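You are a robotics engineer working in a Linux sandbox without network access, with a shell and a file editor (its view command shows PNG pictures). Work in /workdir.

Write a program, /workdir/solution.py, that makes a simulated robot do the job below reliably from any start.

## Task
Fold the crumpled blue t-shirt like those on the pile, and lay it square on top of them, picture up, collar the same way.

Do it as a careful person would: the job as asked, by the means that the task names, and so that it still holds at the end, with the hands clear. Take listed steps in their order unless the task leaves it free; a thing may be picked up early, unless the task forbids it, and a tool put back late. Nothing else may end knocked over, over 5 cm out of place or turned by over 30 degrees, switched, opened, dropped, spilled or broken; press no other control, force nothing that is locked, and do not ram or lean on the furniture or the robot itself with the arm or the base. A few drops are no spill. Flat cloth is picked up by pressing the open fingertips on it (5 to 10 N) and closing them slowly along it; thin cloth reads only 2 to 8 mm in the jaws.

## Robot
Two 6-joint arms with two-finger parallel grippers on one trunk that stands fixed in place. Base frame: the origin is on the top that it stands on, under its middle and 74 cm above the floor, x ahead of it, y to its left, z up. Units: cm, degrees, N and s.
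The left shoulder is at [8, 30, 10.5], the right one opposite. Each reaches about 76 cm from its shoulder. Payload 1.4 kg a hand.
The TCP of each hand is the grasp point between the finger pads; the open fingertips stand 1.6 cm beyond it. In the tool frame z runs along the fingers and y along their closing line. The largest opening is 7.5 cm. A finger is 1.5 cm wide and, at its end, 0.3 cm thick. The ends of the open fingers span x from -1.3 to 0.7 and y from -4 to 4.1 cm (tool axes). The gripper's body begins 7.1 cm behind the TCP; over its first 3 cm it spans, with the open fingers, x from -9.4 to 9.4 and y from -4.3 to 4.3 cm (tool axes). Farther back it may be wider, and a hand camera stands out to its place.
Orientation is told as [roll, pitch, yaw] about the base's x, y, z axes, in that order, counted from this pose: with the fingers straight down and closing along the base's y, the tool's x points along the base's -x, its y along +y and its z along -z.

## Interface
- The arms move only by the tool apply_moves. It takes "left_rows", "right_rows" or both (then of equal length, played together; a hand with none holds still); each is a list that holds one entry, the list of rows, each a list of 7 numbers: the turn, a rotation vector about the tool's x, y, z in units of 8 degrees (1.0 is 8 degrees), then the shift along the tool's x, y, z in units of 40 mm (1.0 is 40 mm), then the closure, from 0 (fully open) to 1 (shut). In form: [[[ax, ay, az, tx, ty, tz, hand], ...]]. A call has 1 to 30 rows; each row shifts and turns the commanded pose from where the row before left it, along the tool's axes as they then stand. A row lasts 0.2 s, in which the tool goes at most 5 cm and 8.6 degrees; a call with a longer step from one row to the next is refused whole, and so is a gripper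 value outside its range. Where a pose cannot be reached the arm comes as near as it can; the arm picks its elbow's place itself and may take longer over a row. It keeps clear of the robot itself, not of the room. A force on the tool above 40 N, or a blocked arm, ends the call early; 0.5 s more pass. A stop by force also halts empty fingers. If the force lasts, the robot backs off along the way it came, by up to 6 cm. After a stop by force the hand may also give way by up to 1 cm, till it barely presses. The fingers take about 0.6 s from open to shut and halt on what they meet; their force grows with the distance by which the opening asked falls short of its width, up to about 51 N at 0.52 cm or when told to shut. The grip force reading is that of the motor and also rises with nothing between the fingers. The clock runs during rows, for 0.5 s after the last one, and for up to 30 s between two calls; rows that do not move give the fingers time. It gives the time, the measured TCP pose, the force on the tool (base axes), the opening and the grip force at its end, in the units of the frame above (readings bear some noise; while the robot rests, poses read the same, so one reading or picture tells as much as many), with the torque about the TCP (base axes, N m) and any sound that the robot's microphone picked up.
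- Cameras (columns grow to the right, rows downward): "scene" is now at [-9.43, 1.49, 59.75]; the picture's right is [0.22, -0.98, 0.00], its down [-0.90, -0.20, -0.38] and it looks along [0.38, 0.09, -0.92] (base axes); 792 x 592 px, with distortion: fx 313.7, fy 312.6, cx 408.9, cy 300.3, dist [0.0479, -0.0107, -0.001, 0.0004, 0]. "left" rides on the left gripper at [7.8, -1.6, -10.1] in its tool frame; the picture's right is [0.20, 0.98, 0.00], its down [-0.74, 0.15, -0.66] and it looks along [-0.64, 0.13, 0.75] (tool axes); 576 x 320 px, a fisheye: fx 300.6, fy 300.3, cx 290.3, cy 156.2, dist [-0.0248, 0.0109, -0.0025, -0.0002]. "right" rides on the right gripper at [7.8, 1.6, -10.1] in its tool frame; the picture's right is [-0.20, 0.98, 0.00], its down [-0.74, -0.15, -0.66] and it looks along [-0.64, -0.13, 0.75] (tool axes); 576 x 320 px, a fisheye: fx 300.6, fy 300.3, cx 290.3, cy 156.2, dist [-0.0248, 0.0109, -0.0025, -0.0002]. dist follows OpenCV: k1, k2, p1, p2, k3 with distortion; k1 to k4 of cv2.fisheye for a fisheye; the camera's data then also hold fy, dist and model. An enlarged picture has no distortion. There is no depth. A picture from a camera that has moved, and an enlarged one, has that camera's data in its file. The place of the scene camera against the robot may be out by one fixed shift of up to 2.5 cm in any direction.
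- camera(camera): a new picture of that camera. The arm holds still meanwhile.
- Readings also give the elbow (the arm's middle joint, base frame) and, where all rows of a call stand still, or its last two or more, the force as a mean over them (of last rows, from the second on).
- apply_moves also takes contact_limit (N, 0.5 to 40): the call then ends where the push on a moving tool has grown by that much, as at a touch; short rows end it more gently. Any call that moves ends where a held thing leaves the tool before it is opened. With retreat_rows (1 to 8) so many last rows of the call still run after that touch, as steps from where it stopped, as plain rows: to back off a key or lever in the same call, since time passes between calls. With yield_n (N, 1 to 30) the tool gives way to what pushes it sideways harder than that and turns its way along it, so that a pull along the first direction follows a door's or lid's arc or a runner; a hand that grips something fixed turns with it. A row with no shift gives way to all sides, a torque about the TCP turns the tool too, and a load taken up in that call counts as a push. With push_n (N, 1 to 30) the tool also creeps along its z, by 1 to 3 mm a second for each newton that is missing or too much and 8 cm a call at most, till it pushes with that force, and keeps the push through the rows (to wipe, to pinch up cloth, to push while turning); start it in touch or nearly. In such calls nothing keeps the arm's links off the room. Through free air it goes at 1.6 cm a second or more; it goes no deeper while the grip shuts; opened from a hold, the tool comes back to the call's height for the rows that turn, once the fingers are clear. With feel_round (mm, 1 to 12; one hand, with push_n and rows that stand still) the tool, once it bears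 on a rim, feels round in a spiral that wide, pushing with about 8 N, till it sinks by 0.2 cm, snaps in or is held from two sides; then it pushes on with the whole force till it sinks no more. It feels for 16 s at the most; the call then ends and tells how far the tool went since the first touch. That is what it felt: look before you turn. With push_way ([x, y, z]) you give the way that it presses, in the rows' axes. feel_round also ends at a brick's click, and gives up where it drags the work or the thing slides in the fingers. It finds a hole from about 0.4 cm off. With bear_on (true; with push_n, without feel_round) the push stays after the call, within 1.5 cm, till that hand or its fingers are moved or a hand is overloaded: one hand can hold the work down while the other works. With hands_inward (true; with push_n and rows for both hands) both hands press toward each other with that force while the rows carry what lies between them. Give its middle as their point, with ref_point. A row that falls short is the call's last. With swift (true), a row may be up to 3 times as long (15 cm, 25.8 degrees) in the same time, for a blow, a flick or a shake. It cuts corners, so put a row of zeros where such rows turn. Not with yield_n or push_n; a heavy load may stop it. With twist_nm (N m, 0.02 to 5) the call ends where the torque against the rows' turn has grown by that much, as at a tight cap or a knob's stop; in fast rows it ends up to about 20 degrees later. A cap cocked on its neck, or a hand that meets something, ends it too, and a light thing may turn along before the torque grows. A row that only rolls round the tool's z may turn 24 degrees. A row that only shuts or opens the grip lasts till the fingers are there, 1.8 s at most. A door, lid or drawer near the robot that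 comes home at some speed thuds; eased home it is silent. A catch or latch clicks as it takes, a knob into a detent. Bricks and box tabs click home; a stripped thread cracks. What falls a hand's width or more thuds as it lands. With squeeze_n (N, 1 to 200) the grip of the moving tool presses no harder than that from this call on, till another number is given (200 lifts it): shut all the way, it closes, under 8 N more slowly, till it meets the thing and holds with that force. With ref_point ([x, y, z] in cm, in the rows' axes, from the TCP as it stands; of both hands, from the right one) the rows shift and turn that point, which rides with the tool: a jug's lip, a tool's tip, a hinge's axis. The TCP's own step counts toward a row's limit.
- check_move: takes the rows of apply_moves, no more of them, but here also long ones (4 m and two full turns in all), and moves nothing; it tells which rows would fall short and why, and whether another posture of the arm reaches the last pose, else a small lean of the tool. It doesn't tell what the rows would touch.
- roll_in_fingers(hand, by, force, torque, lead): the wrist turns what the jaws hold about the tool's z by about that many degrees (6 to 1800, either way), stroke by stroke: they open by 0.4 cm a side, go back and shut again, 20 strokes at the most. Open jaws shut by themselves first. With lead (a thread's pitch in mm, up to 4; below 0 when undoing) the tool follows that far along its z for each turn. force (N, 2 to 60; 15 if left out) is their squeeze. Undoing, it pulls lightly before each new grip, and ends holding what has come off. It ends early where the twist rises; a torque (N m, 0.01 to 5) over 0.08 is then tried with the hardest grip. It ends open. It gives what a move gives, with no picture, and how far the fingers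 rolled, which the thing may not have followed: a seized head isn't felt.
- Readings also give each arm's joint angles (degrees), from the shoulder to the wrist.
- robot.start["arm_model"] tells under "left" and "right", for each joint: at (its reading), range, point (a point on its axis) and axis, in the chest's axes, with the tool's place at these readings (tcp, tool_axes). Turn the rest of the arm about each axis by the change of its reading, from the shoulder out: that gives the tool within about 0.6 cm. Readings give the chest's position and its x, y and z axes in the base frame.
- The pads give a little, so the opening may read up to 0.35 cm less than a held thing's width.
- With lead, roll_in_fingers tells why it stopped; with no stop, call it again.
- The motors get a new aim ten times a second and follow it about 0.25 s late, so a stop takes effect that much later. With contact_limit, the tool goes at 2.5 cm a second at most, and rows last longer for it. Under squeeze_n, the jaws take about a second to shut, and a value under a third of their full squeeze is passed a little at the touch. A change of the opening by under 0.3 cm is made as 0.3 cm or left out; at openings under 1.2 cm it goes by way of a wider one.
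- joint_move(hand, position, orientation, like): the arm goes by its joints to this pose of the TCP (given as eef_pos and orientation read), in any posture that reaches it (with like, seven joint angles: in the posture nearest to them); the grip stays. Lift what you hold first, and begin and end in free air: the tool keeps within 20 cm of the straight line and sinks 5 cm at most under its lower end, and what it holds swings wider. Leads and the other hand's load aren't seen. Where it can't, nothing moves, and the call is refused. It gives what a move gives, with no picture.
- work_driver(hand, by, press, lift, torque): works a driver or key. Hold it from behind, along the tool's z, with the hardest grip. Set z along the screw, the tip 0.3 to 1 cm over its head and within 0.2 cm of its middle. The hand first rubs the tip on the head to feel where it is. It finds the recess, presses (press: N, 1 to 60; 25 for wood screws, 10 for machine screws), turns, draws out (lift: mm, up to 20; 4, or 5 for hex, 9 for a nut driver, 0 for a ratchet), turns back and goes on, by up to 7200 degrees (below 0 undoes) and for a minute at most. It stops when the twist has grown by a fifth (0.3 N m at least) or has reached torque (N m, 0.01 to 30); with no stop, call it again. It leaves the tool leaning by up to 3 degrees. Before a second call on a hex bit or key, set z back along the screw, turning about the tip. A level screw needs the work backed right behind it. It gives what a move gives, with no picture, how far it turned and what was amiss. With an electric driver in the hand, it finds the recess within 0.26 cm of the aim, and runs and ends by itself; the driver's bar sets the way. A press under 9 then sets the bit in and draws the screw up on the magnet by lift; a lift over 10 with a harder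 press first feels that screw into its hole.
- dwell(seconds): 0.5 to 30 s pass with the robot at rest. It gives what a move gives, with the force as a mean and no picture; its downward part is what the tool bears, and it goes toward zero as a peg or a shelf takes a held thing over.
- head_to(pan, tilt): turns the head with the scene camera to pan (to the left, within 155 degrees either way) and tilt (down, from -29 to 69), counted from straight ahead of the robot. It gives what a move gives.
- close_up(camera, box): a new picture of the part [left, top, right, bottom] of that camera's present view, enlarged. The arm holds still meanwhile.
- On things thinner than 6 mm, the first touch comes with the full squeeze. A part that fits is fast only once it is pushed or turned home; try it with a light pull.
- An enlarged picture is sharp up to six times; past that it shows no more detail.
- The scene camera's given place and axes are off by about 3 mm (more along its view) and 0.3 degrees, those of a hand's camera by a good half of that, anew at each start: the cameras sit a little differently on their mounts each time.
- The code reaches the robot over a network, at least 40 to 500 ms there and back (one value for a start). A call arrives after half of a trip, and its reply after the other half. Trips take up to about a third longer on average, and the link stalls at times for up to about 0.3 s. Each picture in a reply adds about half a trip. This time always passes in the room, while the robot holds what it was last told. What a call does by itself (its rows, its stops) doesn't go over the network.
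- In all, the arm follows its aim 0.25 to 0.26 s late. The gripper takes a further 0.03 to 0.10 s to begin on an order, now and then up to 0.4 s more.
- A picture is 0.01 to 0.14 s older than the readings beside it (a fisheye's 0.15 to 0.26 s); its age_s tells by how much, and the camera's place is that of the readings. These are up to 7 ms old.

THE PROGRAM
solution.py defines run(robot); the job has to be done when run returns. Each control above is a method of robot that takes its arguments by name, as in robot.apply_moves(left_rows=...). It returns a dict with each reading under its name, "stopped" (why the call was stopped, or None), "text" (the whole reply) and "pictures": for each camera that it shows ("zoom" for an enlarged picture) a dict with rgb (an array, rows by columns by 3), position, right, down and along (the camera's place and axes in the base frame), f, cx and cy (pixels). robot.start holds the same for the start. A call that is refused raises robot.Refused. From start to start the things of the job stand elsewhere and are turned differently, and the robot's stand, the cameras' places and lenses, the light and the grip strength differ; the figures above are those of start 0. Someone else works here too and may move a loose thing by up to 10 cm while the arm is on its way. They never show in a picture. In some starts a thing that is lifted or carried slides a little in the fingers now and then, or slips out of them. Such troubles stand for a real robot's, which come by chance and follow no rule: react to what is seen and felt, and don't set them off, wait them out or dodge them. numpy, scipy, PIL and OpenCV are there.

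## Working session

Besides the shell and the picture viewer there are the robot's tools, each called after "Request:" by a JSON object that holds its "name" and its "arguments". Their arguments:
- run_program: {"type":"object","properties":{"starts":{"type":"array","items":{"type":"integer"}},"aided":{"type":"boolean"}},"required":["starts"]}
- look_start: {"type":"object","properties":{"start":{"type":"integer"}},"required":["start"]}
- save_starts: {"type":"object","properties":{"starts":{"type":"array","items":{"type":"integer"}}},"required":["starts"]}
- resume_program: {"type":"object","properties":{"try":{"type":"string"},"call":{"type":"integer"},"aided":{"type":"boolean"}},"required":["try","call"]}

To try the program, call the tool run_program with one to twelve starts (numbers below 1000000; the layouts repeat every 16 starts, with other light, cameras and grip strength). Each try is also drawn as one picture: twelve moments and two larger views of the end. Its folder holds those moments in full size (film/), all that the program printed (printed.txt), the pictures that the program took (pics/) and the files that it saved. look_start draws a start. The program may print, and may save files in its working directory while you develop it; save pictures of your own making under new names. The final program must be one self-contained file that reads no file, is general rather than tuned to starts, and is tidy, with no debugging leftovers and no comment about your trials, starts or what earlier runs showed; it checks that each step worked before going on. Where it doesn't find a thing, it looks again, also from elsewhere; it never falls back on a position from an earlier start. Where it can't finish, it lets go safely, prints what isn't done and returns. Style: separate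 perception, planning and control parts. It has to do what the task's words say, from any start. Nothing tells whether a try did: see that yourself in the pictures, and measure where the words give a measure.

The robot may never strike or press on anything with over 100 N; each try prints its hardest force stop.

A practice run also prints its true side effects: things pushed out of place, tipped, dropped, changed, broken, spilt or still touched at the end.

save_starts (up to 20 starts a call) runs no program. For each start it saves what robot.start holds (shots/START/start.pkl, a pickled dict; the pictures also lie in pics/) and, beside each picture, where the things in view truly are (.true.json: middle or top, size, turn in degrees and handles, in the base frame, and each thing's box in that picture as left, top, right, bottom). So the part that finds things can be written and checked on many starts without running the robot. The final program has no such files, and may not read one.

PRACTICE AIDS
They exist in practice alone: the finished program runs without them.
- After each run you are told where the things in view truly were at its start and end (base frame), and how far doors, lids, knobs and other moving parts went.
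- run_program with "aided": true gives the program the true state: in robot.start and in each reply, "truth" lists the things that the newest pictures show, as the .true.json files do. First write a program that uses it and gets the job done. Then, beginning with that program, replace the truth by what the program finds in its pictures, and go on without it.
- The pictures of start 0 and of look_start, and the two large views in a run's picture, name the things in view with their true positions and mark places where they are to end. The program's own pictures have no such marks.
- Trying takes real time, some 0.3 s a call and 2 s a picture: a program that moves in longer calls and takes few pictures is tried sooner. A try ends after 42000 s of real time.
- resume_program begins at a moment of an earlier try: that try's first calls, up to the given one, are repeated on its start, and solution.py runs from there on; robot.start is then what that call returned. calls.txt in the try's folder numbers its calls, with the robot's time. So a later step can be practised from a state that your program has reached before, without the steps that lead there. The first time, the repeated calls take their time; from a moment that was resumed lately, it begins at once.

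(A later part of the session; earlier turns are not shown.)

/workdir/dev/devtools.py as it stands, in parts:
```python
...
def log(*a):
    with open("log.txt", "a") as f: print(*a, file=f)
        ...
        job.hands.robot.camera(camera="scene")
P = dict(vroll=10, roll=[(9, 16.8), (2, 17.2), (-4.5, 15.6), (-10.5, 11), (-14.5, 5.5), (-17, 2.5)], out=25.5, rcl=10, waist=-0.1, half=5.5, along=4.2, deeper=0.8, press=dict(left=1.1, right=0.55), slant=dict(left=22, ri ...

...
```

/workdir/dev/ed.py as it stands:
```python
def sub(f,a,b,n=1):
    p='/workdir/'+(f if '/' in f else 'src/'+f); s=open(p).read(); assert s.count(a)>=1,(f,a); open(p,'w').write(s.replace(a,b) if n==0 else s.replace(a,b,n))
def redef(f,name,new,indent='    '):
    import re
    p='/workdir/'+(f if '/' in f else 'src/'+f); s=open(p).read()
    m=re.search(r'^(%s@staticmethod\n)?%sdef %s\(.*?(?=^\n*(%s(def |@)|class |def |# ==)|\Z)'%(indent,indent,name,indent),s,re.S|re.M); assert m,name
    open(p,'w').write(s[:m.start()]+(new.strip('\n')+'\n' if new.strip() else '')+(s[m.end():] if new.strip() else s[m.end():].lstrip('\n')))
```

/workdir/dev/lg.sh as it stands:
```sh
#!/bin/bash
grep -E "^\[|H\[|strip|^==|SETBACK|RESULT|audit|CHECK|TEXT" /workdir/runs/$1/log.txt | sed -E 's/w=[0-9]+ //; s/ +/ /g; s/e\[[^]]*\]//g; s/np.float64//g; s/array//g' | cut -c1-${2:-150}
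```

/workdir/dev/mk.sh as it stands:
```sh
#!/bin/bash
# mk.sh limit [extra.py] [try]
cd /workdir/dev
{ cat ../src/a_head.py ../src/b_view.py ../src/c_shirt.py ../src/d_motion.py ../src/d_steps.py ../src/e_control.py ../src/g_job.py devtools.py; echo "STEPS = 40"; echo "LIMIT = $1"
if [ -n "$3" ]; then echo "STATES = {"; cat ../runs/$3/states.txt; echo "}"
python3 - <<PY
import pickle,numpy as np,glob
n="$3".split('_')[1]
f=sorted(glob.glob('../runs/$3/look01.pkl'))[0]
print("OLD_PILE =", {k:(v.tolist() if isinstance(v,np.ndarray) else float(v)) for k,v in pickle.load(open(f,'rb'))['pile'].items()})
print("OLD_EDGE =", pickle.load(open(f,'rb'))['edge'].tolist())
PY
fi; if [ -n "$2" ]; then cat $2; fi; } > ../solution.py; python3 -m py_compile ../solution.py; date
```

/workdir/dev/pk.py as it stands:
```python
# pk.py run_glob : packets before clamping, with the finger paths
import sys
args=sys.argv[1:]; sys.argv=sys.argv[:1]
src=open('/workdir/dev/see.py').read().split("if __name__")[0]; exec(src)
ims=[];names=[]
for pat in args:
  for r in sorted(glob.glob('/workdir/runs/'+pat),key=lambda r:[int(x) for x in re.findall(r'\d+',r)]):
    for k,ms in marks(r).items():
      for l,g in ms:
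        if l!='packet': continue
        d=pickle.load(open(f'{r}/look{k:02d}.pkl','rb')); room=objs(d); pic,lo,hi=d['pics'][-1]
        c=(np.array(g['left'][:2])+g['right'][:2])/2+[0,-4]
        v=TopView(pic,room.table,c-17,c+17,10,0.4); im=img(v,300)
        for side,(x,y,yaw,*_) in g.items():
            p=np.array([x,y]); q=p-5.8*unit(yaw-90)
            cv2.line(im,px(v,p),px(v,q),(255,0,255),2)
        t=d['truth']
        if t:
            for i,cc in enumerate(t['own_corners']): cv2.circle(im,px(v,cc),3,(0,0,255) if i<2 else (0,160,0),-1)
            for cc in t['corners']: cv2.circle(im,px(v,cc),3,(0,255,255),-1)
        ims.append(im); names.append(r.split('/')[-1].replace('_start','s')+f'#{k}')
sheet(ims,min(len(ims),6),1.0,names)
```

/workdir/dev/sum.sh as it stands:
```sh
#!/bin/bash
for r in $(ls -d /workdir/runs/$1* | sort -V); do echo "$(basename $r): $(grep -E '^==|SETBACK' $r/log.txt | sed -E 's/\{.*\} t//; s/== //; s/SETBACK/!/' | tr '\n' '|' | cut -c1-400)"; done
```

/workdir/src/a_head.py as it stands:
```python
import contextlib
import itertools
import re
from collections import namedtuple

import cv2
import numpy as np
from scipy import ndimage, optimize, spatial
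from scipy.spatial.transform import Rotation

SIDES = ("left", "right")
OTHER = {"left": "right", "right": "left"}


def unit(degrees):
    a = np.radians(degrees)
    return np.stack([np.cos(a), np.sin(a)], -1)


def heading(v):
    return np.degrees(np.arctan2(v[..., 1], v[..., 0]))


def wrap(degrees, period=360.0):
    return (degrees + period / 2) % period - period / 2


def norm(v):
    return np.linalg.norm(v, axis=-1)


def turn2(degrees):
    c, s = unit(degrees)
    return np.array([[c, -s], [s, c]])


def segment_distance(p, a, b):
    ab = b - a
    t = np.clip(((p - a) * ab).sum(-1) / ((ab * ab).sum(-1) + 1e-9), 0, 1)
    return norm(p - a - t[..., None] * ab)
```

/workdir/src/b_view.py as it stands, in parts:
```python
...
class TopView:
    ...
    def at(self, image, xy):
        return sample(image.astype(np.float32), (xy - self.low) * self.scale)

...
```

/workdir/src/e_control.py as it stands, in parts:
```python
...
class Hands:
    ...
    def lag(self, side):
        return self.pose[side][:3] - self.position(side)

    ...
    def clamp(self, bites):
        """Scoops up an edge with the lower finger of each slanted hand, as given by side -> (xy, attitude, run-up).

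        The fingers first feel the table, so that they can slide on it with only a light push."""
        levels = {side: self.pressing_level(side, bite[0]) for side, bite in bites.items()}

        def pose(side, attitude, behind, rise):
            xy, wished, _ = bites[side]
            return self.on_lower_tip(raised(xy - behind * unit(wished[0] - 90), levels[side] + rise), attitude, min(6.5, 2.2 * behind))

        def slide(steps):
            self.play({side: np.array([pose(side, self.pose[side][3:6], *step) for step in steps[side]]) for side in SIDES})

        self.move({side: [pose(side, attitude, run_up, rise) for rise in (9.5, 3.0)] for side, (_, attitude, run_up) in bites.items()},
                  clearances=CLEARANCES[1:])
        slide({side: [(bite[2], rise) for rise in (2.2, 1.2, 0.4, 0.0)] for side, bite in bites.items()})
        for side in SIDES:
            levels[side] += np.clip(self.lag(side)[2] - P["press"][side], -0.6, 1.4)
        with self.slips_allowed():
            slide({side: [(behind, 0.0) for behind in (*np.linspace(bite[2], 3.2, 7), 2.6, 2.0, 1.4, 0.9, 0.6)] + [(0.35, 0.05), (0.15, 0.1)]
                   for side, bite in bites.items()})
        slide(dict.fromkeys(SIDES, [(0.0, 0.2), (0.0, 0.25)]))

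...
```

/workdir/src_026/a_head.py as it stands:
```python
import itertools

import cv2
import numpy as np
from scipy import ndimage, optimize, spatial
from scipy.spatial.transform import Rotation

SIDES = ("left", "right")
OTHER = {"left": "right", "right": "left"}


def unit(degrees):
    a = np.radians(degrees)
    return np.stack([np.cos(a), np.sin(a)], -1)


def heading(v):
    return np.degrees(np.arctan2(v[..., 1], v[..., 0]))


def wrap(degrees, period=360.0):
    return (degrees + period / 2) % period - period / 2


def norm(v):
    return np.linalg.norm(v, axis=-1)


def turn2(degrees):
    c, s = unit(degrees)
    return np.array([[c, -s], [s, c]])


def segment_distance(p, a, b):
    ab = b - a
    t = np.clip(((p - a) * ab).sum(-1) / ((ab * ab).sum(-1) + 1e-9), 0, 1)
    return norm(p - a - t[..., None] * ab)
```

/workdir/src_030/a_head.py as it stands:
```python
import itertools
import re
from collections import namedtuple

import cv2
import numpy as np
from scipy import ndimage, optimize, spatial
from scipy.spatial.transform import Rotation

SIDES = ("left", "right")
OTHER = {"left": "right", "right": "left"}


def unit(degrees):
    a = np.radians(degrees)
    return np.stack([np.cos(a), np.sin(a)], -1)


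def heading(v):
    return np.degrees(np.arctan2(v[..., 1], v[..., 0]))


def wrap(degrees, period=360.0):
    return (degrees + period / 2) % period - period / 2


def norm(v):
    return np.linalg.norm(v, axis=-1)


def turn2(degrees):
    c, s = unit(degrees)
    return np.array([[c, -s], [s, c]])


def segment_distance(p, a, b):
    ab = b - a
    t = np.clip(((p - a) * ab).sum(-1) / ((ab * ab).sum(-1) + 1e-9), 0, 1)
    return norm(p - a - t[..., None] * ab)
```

```bash
cd /workdir; cp -r src src_041; bash dev/sum.sh 041 | sed -E 's/stopped in row/row/g; s/the force on the tool passed its limit at 40 N[^|]*/FORCE/g'; grep -nE "clamp>|slide" runs/041_start*/log.txt | grep -v unclamp | sed -E 's/runs.041_//; s/.log.txt//; s/w=[0-9]+ //; s/ +/ /g; s/: the force.*one \|/ FORCE |/' | cut -c1-260
```

```text
041_start48: 1 loose  5.1|2 tail  28.7|3 held  50.7|4 apex  56.7|5 heldhem  82.3|6 hem  88.5|7 tuck  120.4|8 tuck  149.0|9 strip  176.7|10 packet  209.0|! row 12 (right hand): the force on the tool passed its limit at 43 N (the readings are from after the stop); the commanded pose is now the measured one|11 packet  231.7|! row 10 (right hand): the force on the tool passed its limit at 40 
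041_start49: 1 loose  4.0|2 tail  24.2|3 held  46.6|4 apex  51.1|5 heldhem  72.5|6 hem  77.2|7 tuck  106.2|8 tuck  131.6|9 strip  151.2|10 packet  178.1|! row 12 (right hand): the force on the tool passed its limit at 49 N (the readings are from after the stop); the commanded pose is now the measured one|11 packet  197.2|12 review  229.8|12 off  247.3|13 tail  264.4|13 end  277.4|
041_start50: 1 loose  4.2|2 tail  26.3|! row 4 (left hand): the held thing left the tool; the commanded pose is now the measured one|3 tail  54.2|4 heldhem  73.9|5 hem  80.9|6 tuck  110.7|7 tuck  137.9|8 strip  163.7|9 packet  193.4|! row 10 (right hand): the force on the tool passed its limit at 53 N (the readings are from after the stop); the commanded pose is now the measured one|10 pa
041_start51: 1 loose  5.3|2 tail  29.1|3 held  56.5|4 apex  62.2|5 heldhem  86.8|6 hem  92.7|7 tuck  123.7|8 tuck  152.4|9 strip  175.4|10 packet  206.6|! row 12 (right hand): the force on the tool passed its limit at 41 N (the readings are from after the stop); the commanded pose is now the measured one|11 packet  228.9|! the fingers missed some layers of the packet|12 packet  253.4|! stopped in ro
041_start52: 1 loose  4.2|2 tail  24.0|3 heldhem  44.9|4 hem  49.5|5 tuck  78.3|6 tuck  103.7|7 strip  123.2|8 packet  151.0|9 review  187.4|9 off  204.9|10 tail  221.5|11 tail  245.7|12 held  263.4|13 tail  278.5|13 end  285.6|
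041_start53: 1 loose  4.5|2 tail  26.8|3 held  47.7|4 apex  57.5|5 heldhem  81.1|6 hem  86.6|7 tuck  116.8|8 loose  144.3|9 tail  162.7|10 held  182.8|11 apex  187.9|12 held  213.6|13 apex  219.1|14 held  243.7|15 tail  264.9|15 end  277.6|
041_start54: 1 loose  3.9|2 tail  23.7|3 held  43.0|4 apex  52.1|5 heldhem  73.1|6 hem  77.7|7 tuck  106.4|8 tuck  131.7|9 strip  151.6|10 packet  180.2|! row 12 (right hand): the force on the tool passed its limit at 44 N (the readings are from after the stop); the commanded pose is now the measured one|11 packet  199.8|! the fingers missed some layers of the packet|12 packet  221.2|! stopped in ro
041_start56: 1 loose  5.2|2 tail  29.8|3 held  59.3|4 apex  65.7|5 heldhem  90.8|6 hem  101.8|7 tuck  134.2|8 tuck  163.7|9 strip  187.5|10 packet  217.0|! row 10 (right hand): the force on the tool passed its limit at 41 N (the readings are from after the stop); the commanded pose is now the measured one|11 packet  239.8|! row 9 (right hand): the force on the tool passed its limit at 43 
041_start57: 1 loose  5.1|2 tail  29.8|3 held  53.7|4 apex  59.8|5 heldhem  86.2|6 hem  92.9|7 tuck  126.4|8 tuck  155.9|9 strip  179.7|10 packet  211.9|! row 10 (right hand): the force on the tool passed its limit at 47 N (the readings are from after the stop); the commanded pose is now the measured one|11 packet  234.9|! row 9 (right hand): the force on the tool passed its limit at 42 N
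041_start58: 1 loose  4.4|2 tail  26.0|3 held  48.5|4 apex  53.4|5 heldhem  76.5|6 hem  81.6|7 tuck  112.0|8 tuck  138.3|9 strip  159.3|10 packet  187.7|! row 11 (right hand): FORCE|11 packet  208.2|! row 9 (right hand): FORCE
041_start59: 1 loose  4.0|2 tail  25.0|3 held  46.0|4 apex  50.8|5 heldhem  72.8|6 hem  82.2|7 loose  110.7|8 tail  128.2|9 held  146.5|10 apex  151.1|11 heldhem  173.8|12 hem  179.0|13 tuck  209.1|14 loose  235.4|! the fingers caught no cloth|15 loose  266.4|15 end  274.0|
041_start61: 1 loose  4.0|2 tail  23.4|3 heldhem  43.2|4 hem  48.4|5 tuck  79.1|6 tuck  110.2|7 strip  135.4|8 loose  162.7|9 tail  180.2|10 tail  203.1|11 heldhem  223.4|12 hem  228.5|13 loose  259.8|14 tail  276.4|14 end  283.2|
start48:117:[clamp>move] t=215.1 | l [33.5 -1.1 3.8] e[0.4 0. 0.7] a[-85 15 -22] F0.9 w6.47 | r [14.4 -2.7 3.6] e[-0.2 -0.2 0. ] a[ 98 16 -21] F-0.3 w6.53 
start48:119:[clamp>slide] t=216.7 | l [33.6 -1.2 1.6] e[ 0.5 -0. 1.4] a[-85 15 -22] F8.0 w6.44 | r [14.6 -2.4 1.6] e[-0.1 -0.1 1.4] a[ 98 16 -21] F13.3 w6.5 
start48:121:[clamp>slide] t=219.8 STOP stopped in row 12 (right hand) FORCE | l [32.2 -1.7 1. ] e[ 3. -0.3 2.5] a[-85 15 -22] F0.6 w1.12 | r [17.7 -0.7 1.2] e[-1.3 1.5 2.5] a[ 98 16 -21] F1.7 w1.06 
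start48:142:[clamp>move] t=237.9 | l [32.9 -2.9 3.9] e[ 0.3 -0. 0.8] a[-90 16 -21] F0.9 w6.5 | r [16.9 -2.6 3.9] e[0.2 0.1 0.4] a[ 91 13 -23] F0.6 w6.5 
start48:145:[clamp>slide] t=239.6 | l [32.8 -2.8 1.6] e[ 0.3 -0. 1.5] a[-90 16 -21] F7.6 w6.47 | r [17. -2.5 1.7] e[0.1 0.2 1.4] a[ 91 13 -23] F11.5 w6.47 
start48:148:[clamp>slide] t=242.4 STOP stopped in row 10 (right hand) FORCE | l [32.4 -3. 1.1] e[ 3.1 -0.2 2.6] a[-90 16 -21] F-0.3 w3.04 | r [16.6 -2.4 1. ] e[-3.3 0.4 2.3] a[ 91 13 -23] F1.9 w3.7 
start48:169:[clamp>move] t=260.6 | l [33. -4.9 3.9] e[0.4 0.2 0.7] a[-92 17 -20] F1.3 w6.47 | r [17.2 -4.1 4.1] e[-0. 0.2 0.5] a[ 87 11 -25] F0.8 w6.44 
start48:172:[clamp>slide] t=262.2 | l [32.9 -4.8 1.7] e[0.3 0.3 1.6] a[-92 17 -20] F6.7 w6.44 | r [17.2 -4.1 1.9] e[-0.1 0.2 1.4] a[ 87 11 -25] F12.4 w6.4 
start48:175:[clamp>slide] t=264.8 STOP stopped in row 9 (right hand) FORCE | l [32.7 -4.9 1.3] e[3.6 0. 2.9] a[-92 17 -20] F-0.3 w4.39 | r [16.9 -4.1 1.2] e[-3.5 0.4 2.6] a[ 87 11 -25] F1.2 w4.92 
start49:119:[clamp>move] t=182.9 | l [32.4 -0.4 3.9] e[ 0.7 -0.1 0.8] a[-82 15 -22] F0.6 w6.54 | r [14.3 -2.6 4.1] e[-0.3 0.2 0.6] a[ 98 15 -20] F1.0 w6.39 
start49:121:[clamp>slide] t=184.3 | l [32.3 -0.4 1.6] e[ 0.5 -0.1 1.5] a[-82 15 -22] F7.5 w6.53 | r [14.5 -2.5 1.7] e[-0.2 0.3 1.5] a[ 98 15 -20] F14.0 w6.37 
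start49:123:[clamp>slide] t=187.1 STOP stopped in row 12 (right hand) FORCE | l [30.6 -1.1 1.2] e[ 2.4 -0.3 2.7] a[-82 15 -22] F1.0 w1.19 | r [15.2 -1.9 1.1] e[-2.9 0.4 2.5] a[ 98 15 -20] F2.2 w1.32 
start49:144:[clamp>move] t=201.9 | l [32.1 -2.1 4.2] e[ 0.5 -0. 1. ] a[-85 15 -22] F1.1 w6.38 | r [15.6 -3.1 4.1] e[-0.3 0.4 0.5] a[ 97 13 -25] F1.7 w6.53 
start49:147:[clamp>slide] t=203.3 | l [32.1 -2.1 1.7] e[ 0.4 -0. 1.5] a[-85 15 -22] F7.5 w6.36 | r [15.7 -2.9 2. ] e[-0.3 0.5 1.5] a[ 97 13 -25] F14.3 w6.51 
start49:150:[clamp>slide] t=207.2 | l [29.6 -3. 0.9] e[ 1.4 -0.6 2.4] a[-85 15 -22] F10.2 w0.69 | r [19.3 -1.6 0.9] e[0.4 1.7 2.2] a[ 97 13 -25] F10.9 w0.6 
start49:153:[clamp>slide] t=208.4 | l [29.6 -3. 1. ] e[ 1.4 -0.6 2.4] a[-85 15 -22] F11.0 w0.69 | r [19.3 -1.5 0.9] e[0.5 1.7 2.1] a[ 97 13 -25] F11.9 w0.55 
start50:116:[clamp>move] t=198.7 | l [34.4 -1.3 4. ] e[ 0.4 -0.1 0.9] a[-85 16 -21] F1.3 w6.45 | r [16.1 -2.6 3.8] e[0.1 0. 0.2] a[ 97 14 -24] F0.5 w6.4 
start50:118:[clamp>slide] t=200.2 | l [34.3 -1.2 1.5] e[0.2 0. 1.4] a[-85 16 -21] F9.2 w6.45 | r [16.2 -2.4 2. ] e[0.2 0.1 1.6] a[ 97 14 -24] F14.6 w6.38 
start50:120:[clamp>slide] t=202.7 STOP stopped in row 10 (right hand) FORCE | l [33.6 -1.4 1. ] e[3.3 0.1 2.5] a[-85 16 -21] F0.4 w3.05 | r [16.8 -2.1 1.3] e[-3.3 0.2 2.7] a[ 97 14 -24] F1.0 w3.05 
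start50:141:[clamp>move] t=219.0 | l [34.7 -3.2 3.6] e[0.2 0.2 0.4] a[-89 17 -20] F-0.1 w6.35 | r [17.4 -3.5 4. ] e[0. 0.2 0.4] a[ 92 11 -26] F2.0 w6.45 
start50:144:[clamp>slide] t=220.5 | l [34.9 -3.4 1.4] e[0.4 0.1 1.4] a[-89 17 -20] F6.1 w6.33 | r [17.4 -3.5 2. ] e[0.1 0.1 1.5] a[ 92 11 -26] F13.2 w6.4 
start50:147:[clamp>slide] t=224.5 | l [32.3 -3.9 0.9] e[ 1.6 -0.4 2.4] a[-89 17 -20] F10.0 w0.57 | r [21.7 -2.3 0.9] e[0.4 1.3 2.3] a[ 92 11 -26] F10.7 w0.7 
start50:150:[clamp>slide] t=225.8 | l [32.3 -3.9 0.9] e[ 1.6 -0.5 2.4] a[-89 17 -20] F9.2 w0.45 | r [21.7 -2.3 0.9] e[0.4 1.3 2.2] a[ 92 11 -26] F11.8 w0.7 
start50:166:[clamp>move] t=241.7 | l [34.8 -5. 3.6] e[0.2 0.1 0.5] a[-92 18 -19] F-0.2 w6.47 | r [18.9 -4.3 3.9] e[-0.1 0.1 0.3] a[ 87 10 -28] F0.6 w6.5 
start50:169:[clamp>slide] t=243.2 | l [34.7 -4.9 1.5] e[0.1 0.2 1.5] a[-92 18 -19] F6.9 w6.45 | r [18.9 -4.2 2. ] e[-0.1 0.2 1.4] a[ 87 10 -28] F10.8 w6.5 
start50:172:[clamp>slide] t=245.9 STOP stopped in row 10 (right hand) FORCE | l [34.2 -5.1 1.1] e[ 3.3 -0.1 2.6] a[-92 18 -19] F0.1 w3.05 | r [19.5 -4.1 1.2] e[-2.8 0.4 2.6] a[ 87 10 -28] F0.0 w3.0 
start51:117:[clamp>move] t=212.5 | l [34.8 -1.5 4. ] e[0.5 0.2 0.8] a[-91 17 -20] F0.1 w6.37 | r [16. -1. 4.] e[-0. 0. 0.4] a[ 84 6 -24] F1.6 w6.35 
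start51:119:[clamp>slide] t=214.1 | l [34.8 -1.6 1.4] e[0.6 0.1 1.4] a[-91 17 -20] F7.8 w6.37 | r [16. -1.2 1.8] e[-0.1 0. 1.4] a[ 84 6 -24] F10.2 w6.34 
start51:121:[clamp>slide] t=217.2 STOP stopped in row 12 (right hand) FORCE | l [32.4 -2. 1.2] e[ 2.2 -0.5 2.8] a[-91 17 -20] F0.9 w1.1 | r [17.1 -0.8 0.8] e[-3. 0.4 2.2] a[ 84 6 -24] F2.1 w1.22 
start51:142:[clamp>move] t=235.0 | l [33.3 -3.1 4. ] e[0.2 0. 0.9] a[-93 17 -20] F1.2 w6.38 | r [16.7 -1.9 4.1] e[0.2 0.2 0.5] a[ 84 7 -23] F1.0 w6.43 
start51:145:[clamp>slide] t=236.6 | l [33.4 -3.2 1.5] e[0.2 0. 1.4] a[-93 17 -20] F7.2 w6.37 | r [16.7 -2.1 1.8] e[0.1 0.2 1.4] a[ 84 7 -23] F11.3 w6.42 
start51:148:[clamp>slide] t=240.7 | l [30.9 -3.6 1. ] e[ 1.4 -0.6 2.5] a[-93 17 -20] F11.7 w0.61 | r [20.3 -1.3 0.6] e[0.2 1.1 2. ] a[ 84 7 -23] F11.3 w0.51 
start51:151:[clamp>slide] t=242.1 | l [30.9 -3.6 1. ] e[ 1.4 -0.6 2.4] a[-93 17 -20] F10.0 w0.54 | r [20.4 -1.3 0.6] e[0.2 1.1 1.9] a[ 84 7 -23] F11.3 w0.45 
start51:167:[clamp>move] t=259.8 | l [33.7 -5.4 3.5] e[0.3 0.1 0.4] a[-97 18 -19] F0.3 w6.43 | r [16.4 -3.2 4. ] e[0. 0.3 0.4] a[ 81 8 -22] F0.5 w6.58 
start51:170:[clamp>slide] t=261.4 | l [33.6 -5.4 1.5] e[0.3 0.1 1.5] a[-97 18 -19] F8.0 w6.4 | r [16.4 -3.4 1.7] e[-0.1 0.2 1.4] a[ 81 8 -22] F10.8 w6.54 
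start51:173:[clamp>slide] t=264.2 STOP stopped in row 11 (right hand) FORCE | l [31.8 -5.5 1.2] e[ 2.7 -0.5 2.8] a[-97 18 -19] F2.3 w2.03 | r [16.8 -3.1 0.8] e[-3.7 0.9 2.2] a[ 81 8 -22] F0.8 w3.62 
start52:98:[clamp>move] t=155.7 | l [34.1 -0.9 4.1] e[0.3 0.1 0.9] a[-90 16 -21] F1.5 w6.43 | r [16. -0.8 4.2] e[0.1 0.2 0.7] a[ 86 5 -23] F0.6 w6.51 
start52:100:[clamp>slide] t=157.1 | l [34.1 -0.9 1.5] e[0.3 0.1 1.4] a[-90 16 -21] F6.3 w6.4 | r [16.1 -1. 1.8] e[0.1 0.2 1.5] a[ 86 5 -23] F11.1 w6.48 
start52:102:[clamp>slide] t=160.7 | l [31. -1.5 0.9] e[ 1.4 -0.5 2.4] a[-90 16 -21] F8.8 w0.62 | r [19.6 -0.5 0.7] e[0.2 0.5 2.1] a[ 86 5 -23] F10.6 w0.65 
start52:104:[clamp>slide] t=166.5 | l [31. -1.6 0.9] e[ 1.4 -0.5 2.4] a[-90 16 -21] F8.7 w0.62 | r [19.6 -0.5 0.7] e[0.2 0.5 2. ] a[ 86 5 -23] F11.2 w0.65 
start54:115:[clamp>move] t=185.3 | l [34.6 -1.9 3.5] e[0.1 0.3 0.4] a[-94 17 -20] F-0.4 w6.55 | r [16.7 -0.6 4.1] e[0.1 0.1 0.5] a[ 83 8 -27] F1.6 w6.5 
start54:117:[clamp>slide] t=186.7 | l [34.8 -2.2 1.5] e[ 0.4 -0. 1.4] a[-94 17 -20] F6.7 w6.54 | r [16.6 -0.6 1.7] e[-0. 0.2 1.3] a[ 83 8 -27] F9.6 w6.48 
start54:119:[clamp>slide] t=189.5 STOP stopped in row 12 (right hand) FORCE | l [32.4 -2.5 1.4] e[ 1.9 -0.7 2.9] a[-94 17 -20] F1.8 w1.01 | r [18.6 -0.1 0.8] e[-1.7 0.9 2.2] a[ 83 8 -27] F1.6 w1.2 
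start54:140:[clamp>move] t=204.8 | l [33.9 -3.5 3.6] e[0.1 0.3 0.4] a[-97 18 -19] F-1.5 w6.4 | r [17.3 -1.6 4. ] e[0. 0.1 0.5] a[ 81 8 -28] F1.2 w6.37 
start54:143:[clamp>slide] t=206.2 | l [34. -3.6 1.4] e[0.3 0.1 1.5] a[-97 18 -19] F8.7 w6.38 | r [17.3 -1.7 1.8] e[-0. 0.1 1.2] a[ 81 8 -28] F8.5 w6.35 
start54:146:[clamp>slide] t=210.3 | l [31.2 -3.9 0.9] e[ 1.2 -0.7 2.5] a[-97 18 -19] F8.5 w0.57 | r [20.9 -1.2 0.5] e[0.2 1. 1.9] a[ 81 8 -28] F8.6 w0.7 
start54:149:[clamp>slide] t=211.5 | l [31.2 -3.9 0.9] e[ 1.2 -0.7 2.4] a[-97 18 -19] F9.5 w0.49 | r [20.9 -1.2 0.5] e[0.2 1. 1.8] a[ 81 8 -28] F9.3 w0.7 
start54:165:[clamp>move] t=226.3 | l [33.2 -5.2 3.6] e[0.1 0.2 0.5] a[-99 18 -18] F0.3 w6.48 | r [18. -2.5 3.9] e[-0.1 0.2 0.4] a[ 80 10 -28] F1.0 w6.38 
start54:168:[clamp>slide] t=227.7 | l [33.4 -5.5 1.4] e[0.4 0. 1.5] a[-99 18 -18] F7.9 w6.44 | r [18. -2.5 1.7] e[-0.1 0.2 1.2] a[ 80 10 -28] F9.4 w6.37 
start54:171:[clamp>slide] t=230.1 STOP stopped in row 9 (right hand) FORCE | l [33.1 -5.6 1. ] e[ 3.4 -0.7 2.5] a[-99 18 -18] F1.0 w4.45 | r [19.1 -2.2 1.2] e[-2.1 1.1 2.5] a[ 80 10 -28] F1.5 w4.35 
start56:117:[clamp>move] t=223.2 | l [36.4 1.3 3.7] e[0.3 0.5 0.5] a[-87 16 -21] F1.1 w6.5 | r [17.1 0.3 4.2] e[-0.1 0.2 0.6] a[ 90 8 -25] F1.4 w6.36 
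start56:119:[clamp>slide] t=224.9 | l [36.5 1.1 1.5] e[0.4 0.3 1.4] a[-87 16 -21] F7.7 w6.48 | r [17.2 0.2 1.8] e[-0.1 0.2 1.4] a[ 90 8 -25] F11.4 w6.36 
start56:121:[clamp>slide] t=227.7 STOP stopped in row 10 (right hand) FORCE | l [34.9 0.7 1.1] e[3.2 0.1 2.6] a[-87 16 -21] F1.2 w3.07 | r [17.9 0.4 1.2] e[-3.6 0.1 2.7] a[ 90 8 -25] F0.7 w4.73 
start56:142:[clamp>move] t=246.2 | l [36.2 -0.5 3.4] e[0.2 0.4 0.3] a[-90 17 -20] F-0.9 w6.36 | r [17.9 -0.4 4. ] e[0. 0.2 0.5] a[ 89 10 -27] F0.8 w6.5 
start56:145:[clamp>slide] t=247.9 | l [36.4 -0.8 1.4] e[0.4 0.2 1.4] a[-90 17 -20] F8.5 w6.34 | r [17.9 -0.5 2. ] e[-0. 0.2 1.5] a[ 89 10 -27] F9.9 w6.48 
start56:148:[clamp>slide] t=250.6 STOP stopped in row 9 (right hand) FORCE | l [35.3 -1. 1.1] e[ 3.8 -0.2 2.6] a[-90 17 -20] F0.3 w4.42 | r [18.8 -0.2 1.3] e[-3.3 0.5 2.7] a[ 89 10 -27] F2.8 w4.75 
start57:118:[clamp>move] t=218.1 | l [36.9 4. 3.8] e[0.3 0.4 0.6] a[-85 15 -22] F0.1 w6.53 | r [16.9 2. 3.8] e[-0.1 0.2 0.3] a[ 93 8 -26] F0.1 w6.5 
start57:120:[clamp>slide] t=219.9 | l [37.1 3.8 1.4] e[0.4 0.3 1.2] a[-85 15 -22] F6.6 w6.5 | r [16.9 2. 1.9] e[-0.1 0.3 1.5] a[ 93 8 -26] F12.0 w6.48 
start57:122:[clamp>slide] t=222.7 STOP stopped in row 10 (right hand) FORCE | l [35.9 3.4 0.9] e[4.1 0.2 2.4] a[-85 15 -22] F1.7 w3.12 | r [17.8 2.4 1. ] e[-3.8 0.2 2.5] a[ 93 8 -26] F0.4 w2.9 
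start57:143:[clamp>move] t=241.1 | l [36.1 1.2 3.8] e[0.1 0.1 0.7] a[-88 16 -21] F1.1 w6.55 | r [18.5 0.8 4. ] e[-0.1 0.2 0.4] a[ 92 10 -28] F0.8 w6.46 
start57:146:[clamp>slide] t=242.7 | l [36.3 0.9 1.5] e[ 0.3 -0.2 1.4] a[-88 16 -21] F6.2 w6.53 | r [18.6 0.9 2. ] e[-0. 0.2 1.5] a[ 92 10 -28] F9.2 w6.43 
start57:149:[clamp>slide] t=245.3 STOP stopped in row 9 (right hand) FORCE | l [35.9 0.9 1.2] e[ 4.1 -0.1 2.7] a[-88 16 -21] F0.1 w4.39 | r [19.4 1.2 1.8] e[-3. 0.4 3.2] a[ 92 10 -28] F-0.6 w5.78 
start58:117:[clamp>move] t=193.0 | l [36.3 -0.3 3.9] e[0.5 0.2 0.8] a[-88 17 -20] F0.6 w6.4 | r [17.2 -0.9 4.1] e[-0.1 0.2 0.5] a[ 91 9 -24] F-0.1 w6.54 
start58:119:[clamp>slide] t=194.5 | l [36.3 -0.4 1.3] e[0.5 0.1 1.3] a[-88 17 -20] F6.2 w6.38 | r [17.3 -1. 2.2] e[-0.1 0.2 1.9] a[ 91 9 -24] F15.1 w6.52 
start58:121:[clamp>slide] t=197.2 STOP stopped in row 11 (right hand) FORCE | l [34.9 -0.5 1.1] e[3.2 0.2 2.6] a[-88 17 -20] F2.2 w2.04 | r [17. -0.9 1.4] e[-4.5 0.1 2.8] a[ 91 9 -24] F2.3 w3.68 
start58:142:[clamp>move] t=213.7 | l [36.1 -1.8 3.7] e[0.1 0.2 0.5] a[-90 17 -19] F1.0 w6.5 | r [17.4 -1.5 4.1] e[0. 0.2 0.5] a[ 87 8 -24] F1.0 w6.42 
start58:145:[clamp>slide] t=215.1 | l [36.2 -2. 1.3] e[0.2 0. 1.3] a[-90 17 -19] F7.2 w6.48 | r [17.4 -1.6 2.2] e[-0. 0.2 1.8] a[ 87 8 -24] F15.1 w6.4 
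start58:148:[clamp>slide] t=217.5 STOP stopped in row 9 (right hand) FORCE | l [35.3 -2.2 0.8] e[ 4.1 -0.3 2.3] a[-90 17 -19] F0.9 w4.42 | r [17.4 -1.6 1.5] e[-4.3 0.2 2.9] a[ 87 8 -24] F0.3 w4.92 
start58:169:[clamp>move] t=233.9 | l [35.8 -3.6 3.8] e[0.1 0.2 0.7] a[-93 18 -19] F-0.9 w6.36 | r [17.7 -2.6 4. ] e[0.1 0.2 0.4] a[ 87 10 -25] F0.6 w6.5 
start58:172:[clamp>slide] t=235.6 | l [35.9 -3.9 1.2] e[0.3 0. 1.3] a[-93 18 -19] F6.8 w6.34 | r [17.7 -2.7 2.3] e[-0. 0.2 1.9] a[ 87 10 -25] F16.6 w6.48 
start58:175:[clamp>slide] t=238.5 STOP stopped in row 12 (right hand) FORCE | l [32.7 -4.2 1.1] e[ 1.8 -0.6 2.6] a[-93 18 -19] F2.1 w1.12 | r [18.3 -2.5 1.6] e[-4.1 0.6 3. ] a[ 87 10 -25] F2.5 w1.32 
```

```bash
cd /workdir; python3 dev/pk.py '041_start*'
```

```text
(no output)
```

View /workdir/pics/t.png

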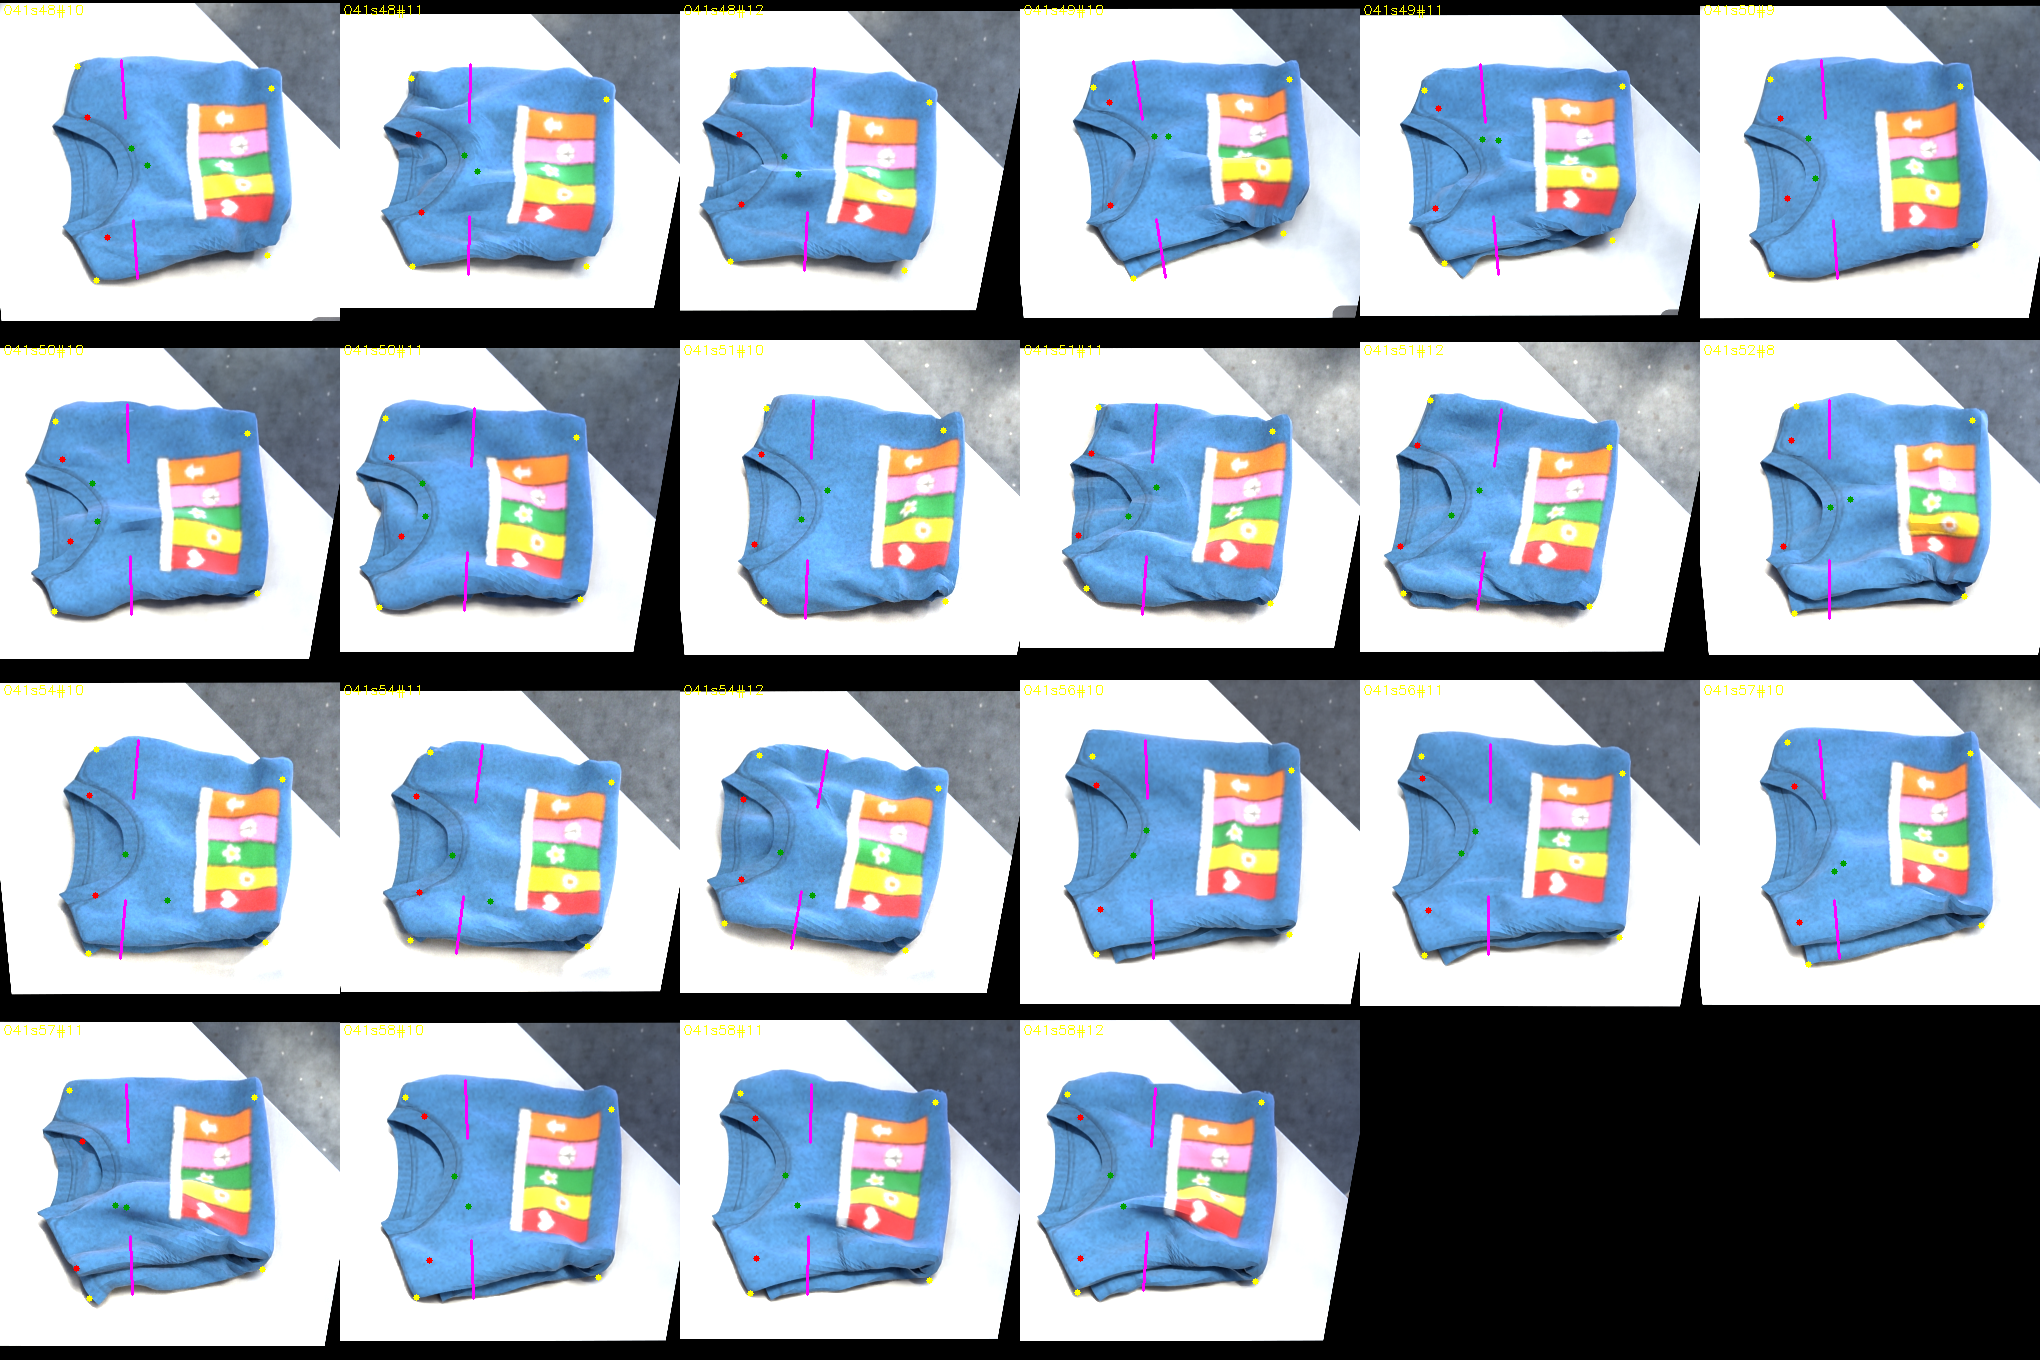

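```bash
cd /workdir; cat > /tmp/e.py <<'E'
exec(open('/workdir/dev/ed.py').read())
sub('e_control.py','np.clip(self.lag(side)[2] - P["press"][side], -0.6, 1.4)','np.clip(-self.lag(side)[2] - P["press"][side], -0.3, 1.5)')
sub('dev/devtools.py','deeper=0.8, press=dict(left=1.1, right=0.55)','deeper=0.5, press=dict(left=0.9, right=0.45)')
E
python3 /tmp/e.py
cat > dev/at.py <<'E'
# at.py run_glob label [nth]: the call after which the hands are parked before that look
import sys,glob,re
for r in sorted(glob.glob('/workdir/runs/'+sys.argv[1])):
    L=open(r+'/log.txt').read().split('\n'); ks=[i for i,l in enumerate(L) if re.match(r'== \d+ '+sys.argv[2],l)]
    n=int(sys.argv[3]) if len(sys.argv)>3 else 0
    if len(ks)<=n: continue
    t=[float(re.search(r't=([\d.]+)',l).group(1)) for l in L[:ks[n]] if l.startswith('[')][-1]
    C=open(r+'/calls.txt').read().split('\n')
    print(r.split('/')[-1],t,[c for c in C if re.search(r'\b%.1f\b'%t,c) or re.search(r'\b%d\b'%round(t),c.split(None,1)[-1] if c else '')][:3])
E
head -5 runs/041_start57/calls.txt; python3 dev/at.py '041*' packet; grep -E "^\[" runs/041_start57/log.txt | awk '{print $2,$3}' | sed -n '1~8p' | tr '\n' ' '
```

```text
1 0.2 s check_move
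2 2.9 s apply_moves
3 4.0 s joint_move
4 5.1 s joint_move
5 6.5 s head_to
041_start48 209.0 ['108 209.0 s apply_moves', '109 209.3 s close_up']
041_start49 178.1 ['110 178.1 s apply_moves', '111 178.2 s close_up', '112 178.4 s close_up']
041_start50 193.4 ['106 193.4 s apply_moves', '107 193.6 s close_up']
041_start51 206.6 ['109 206.6 s apply_moves', '111 207.4 s close_up']
041_start52 151.0 ['92 151.0 s apply_moves', '93 151.1 s close_up', '94 151.3 s close_up']
041_start54 180.2 ['108 180.2 s apply_moves', '109 180.3 s close_up', '110 180.6 s close_up']
041_start56 217.0 ['109 217.0 s apply_moves', '110 217.4 s close_up']
041_start57 211.9 ['109 211.9 s apply_moves', '110 212.2 s close_up', '111 212.9 s close_up']
041_start58 187.7 ['109 187.7 s apply_moves', '111 188.3 s close_up', '112 188.9 s check_move']
t=2.9 w=2 t=41.0 w=703 t=74.7 w=1567 t=97.7 w=2022 t=136.1 w=2454 t=173.0 w=2900 t=207.1 w=3477 t=233.9 w=3669 t=256.4 w=3843 t=288.3 w=4448 
```

```bash
cd /workdir; cat > dev/y.py <<'E'
STATES = {}
P["inspect"] = 0
P["stop"] = ("off",)
P["force"] = "forced"
E
bash dev/mk.sh 60 y.py 041_start51; tail -8 solution.py | cut -c1-200
```

```text
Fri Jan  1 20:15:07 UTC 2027
'283.4' : {'left': [24.9108, 34.7175, 20.5, 14.0, 20.0, 0.0, 0.4667], 'right': [16.8671, -12.6932, -0.7165, 34.1376, 0.0, 0.0, 1.0]} ,
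}
OLD_PILE = {'up': 135.21068520172986, 'axes': [[0.7045018684797064, -0.7097021328054485], [0.7097021328054485, 0.7045018684797064]], 'height': 4.2, 'print_centre': [49.82892498104174, 21.0567025276361
OLD_EDGE = [0.7071067811865476, -0.7071067811865475, -34.849999999999895]
STATES = {}
P["inspect"] = 0
P["stop"] = ("off",)
P["force"] = "forced"
```

Request:
{"name": "resume_program", "arguments": {"try": "041_start58", "call": 109, "aided": true}}

```text
start 58: the program ran to its end; ended at 227 s after 28 calls; force stops 0; side effects: none; picture: runs/042_start58/film.png
truly, at the start (base frame, cm): blue t-shirt middle [30.0, 9.1, 2.4], its own corners (two of the hem, then the upper outer ends) [[28.1, 6.7, 0.1], [30.6, 7.1, 0.1], [32.6, 13.9, 0.1], [33.6, 1.6, 0.7]], the middle of its top edge [26.4, 13.9, 1.0], 23% lying open; folded blue t-shirt middle [53.3, 32.3, 3.1], turned 46.0 degrees; folded blue t-shirt middle [54.0, 32.8, 1.0], turned 44.0 degrees
truly, at the end (base frame, cm): blue t-shirt middle [52.7, 30.0, 5.5], its own corners (two of the hem, then the upper outer ends) [[41.5, 30.3, 5.3], [51.3, 41.5, 4.9], [47.8, 31.8, 5.6], [48.5, 33.9, 4.7]], the middle of its top edge [45.9, 39.2, 4.3], 29% lying open; folded blue t-shirt middle [51.7, 30.9, 3.1], turned 47.0 degrees; folded blue t-shirt middle [53.3, 32.3, 1.0], turned 44.0 degrees
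```

Request:
{"name": "resume_program", "arguments": {"try": "041_start48", "call": 108, "aided": true}}

```text
start 48: the program ran to its end; ended at 258 s after 28 calls; force stops 0; side effects: none; picture: runs/043_start48/film.png
truly, at the start (base frame, cm): blue t-shirt middle [20.4, -3.6, 2.4], its own corners (two of the hem, then the upper outer ends) [[18.2, -5.6, 0.1], [20.7, -5.6, 0.1], [23.6, 0.8, 0.1], [22.9, -11.4, 0.7]], the middle of its top edge [17.5, 1.7, 1.0], 23% lying open; folded blue t-shirt middle [42.7, 21.7, 3.1], turned 46.0 degrees; folded blue t-shirt middle [43.3, 22.2, 1.0], turned 44.0 degrees
truly, at the end (base frame, cm): blue t-shirt middle [43.8, 19.5, 5.6], its own corners (two of the hem, then the upper outer ends) [[34.3, 22.0, 4.3], [41.0, 29.7, 4.8], [43.2, 21.5, 5.2], [42.5, 24.0, 4.7]], the middle of its top edge [36.2, 28.2, 4.3], 29% lying open; folded blue t-shirt middle [42.7, 21.7, 3.1], turned 46.0 degrees; folded blue t-shirt middle [43.3, 22.2, 1.0], turned 44.0 degrees
```

```bash
cd /workdir; ls -lt --time-style=full-iso runs | head -4
```

```text
total 504
drwxr-xr-x 4 agent agent 4096 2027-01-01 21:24:10.587125441 +0000 043_start48
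drwxr-xr-x 4 agent agent 4096 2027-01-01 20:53:59.539059249 +0000 042_start58
drwxr-xr-x 4 agent agent 4096 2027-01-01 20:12:46.310968854 +0000 041_start53
```

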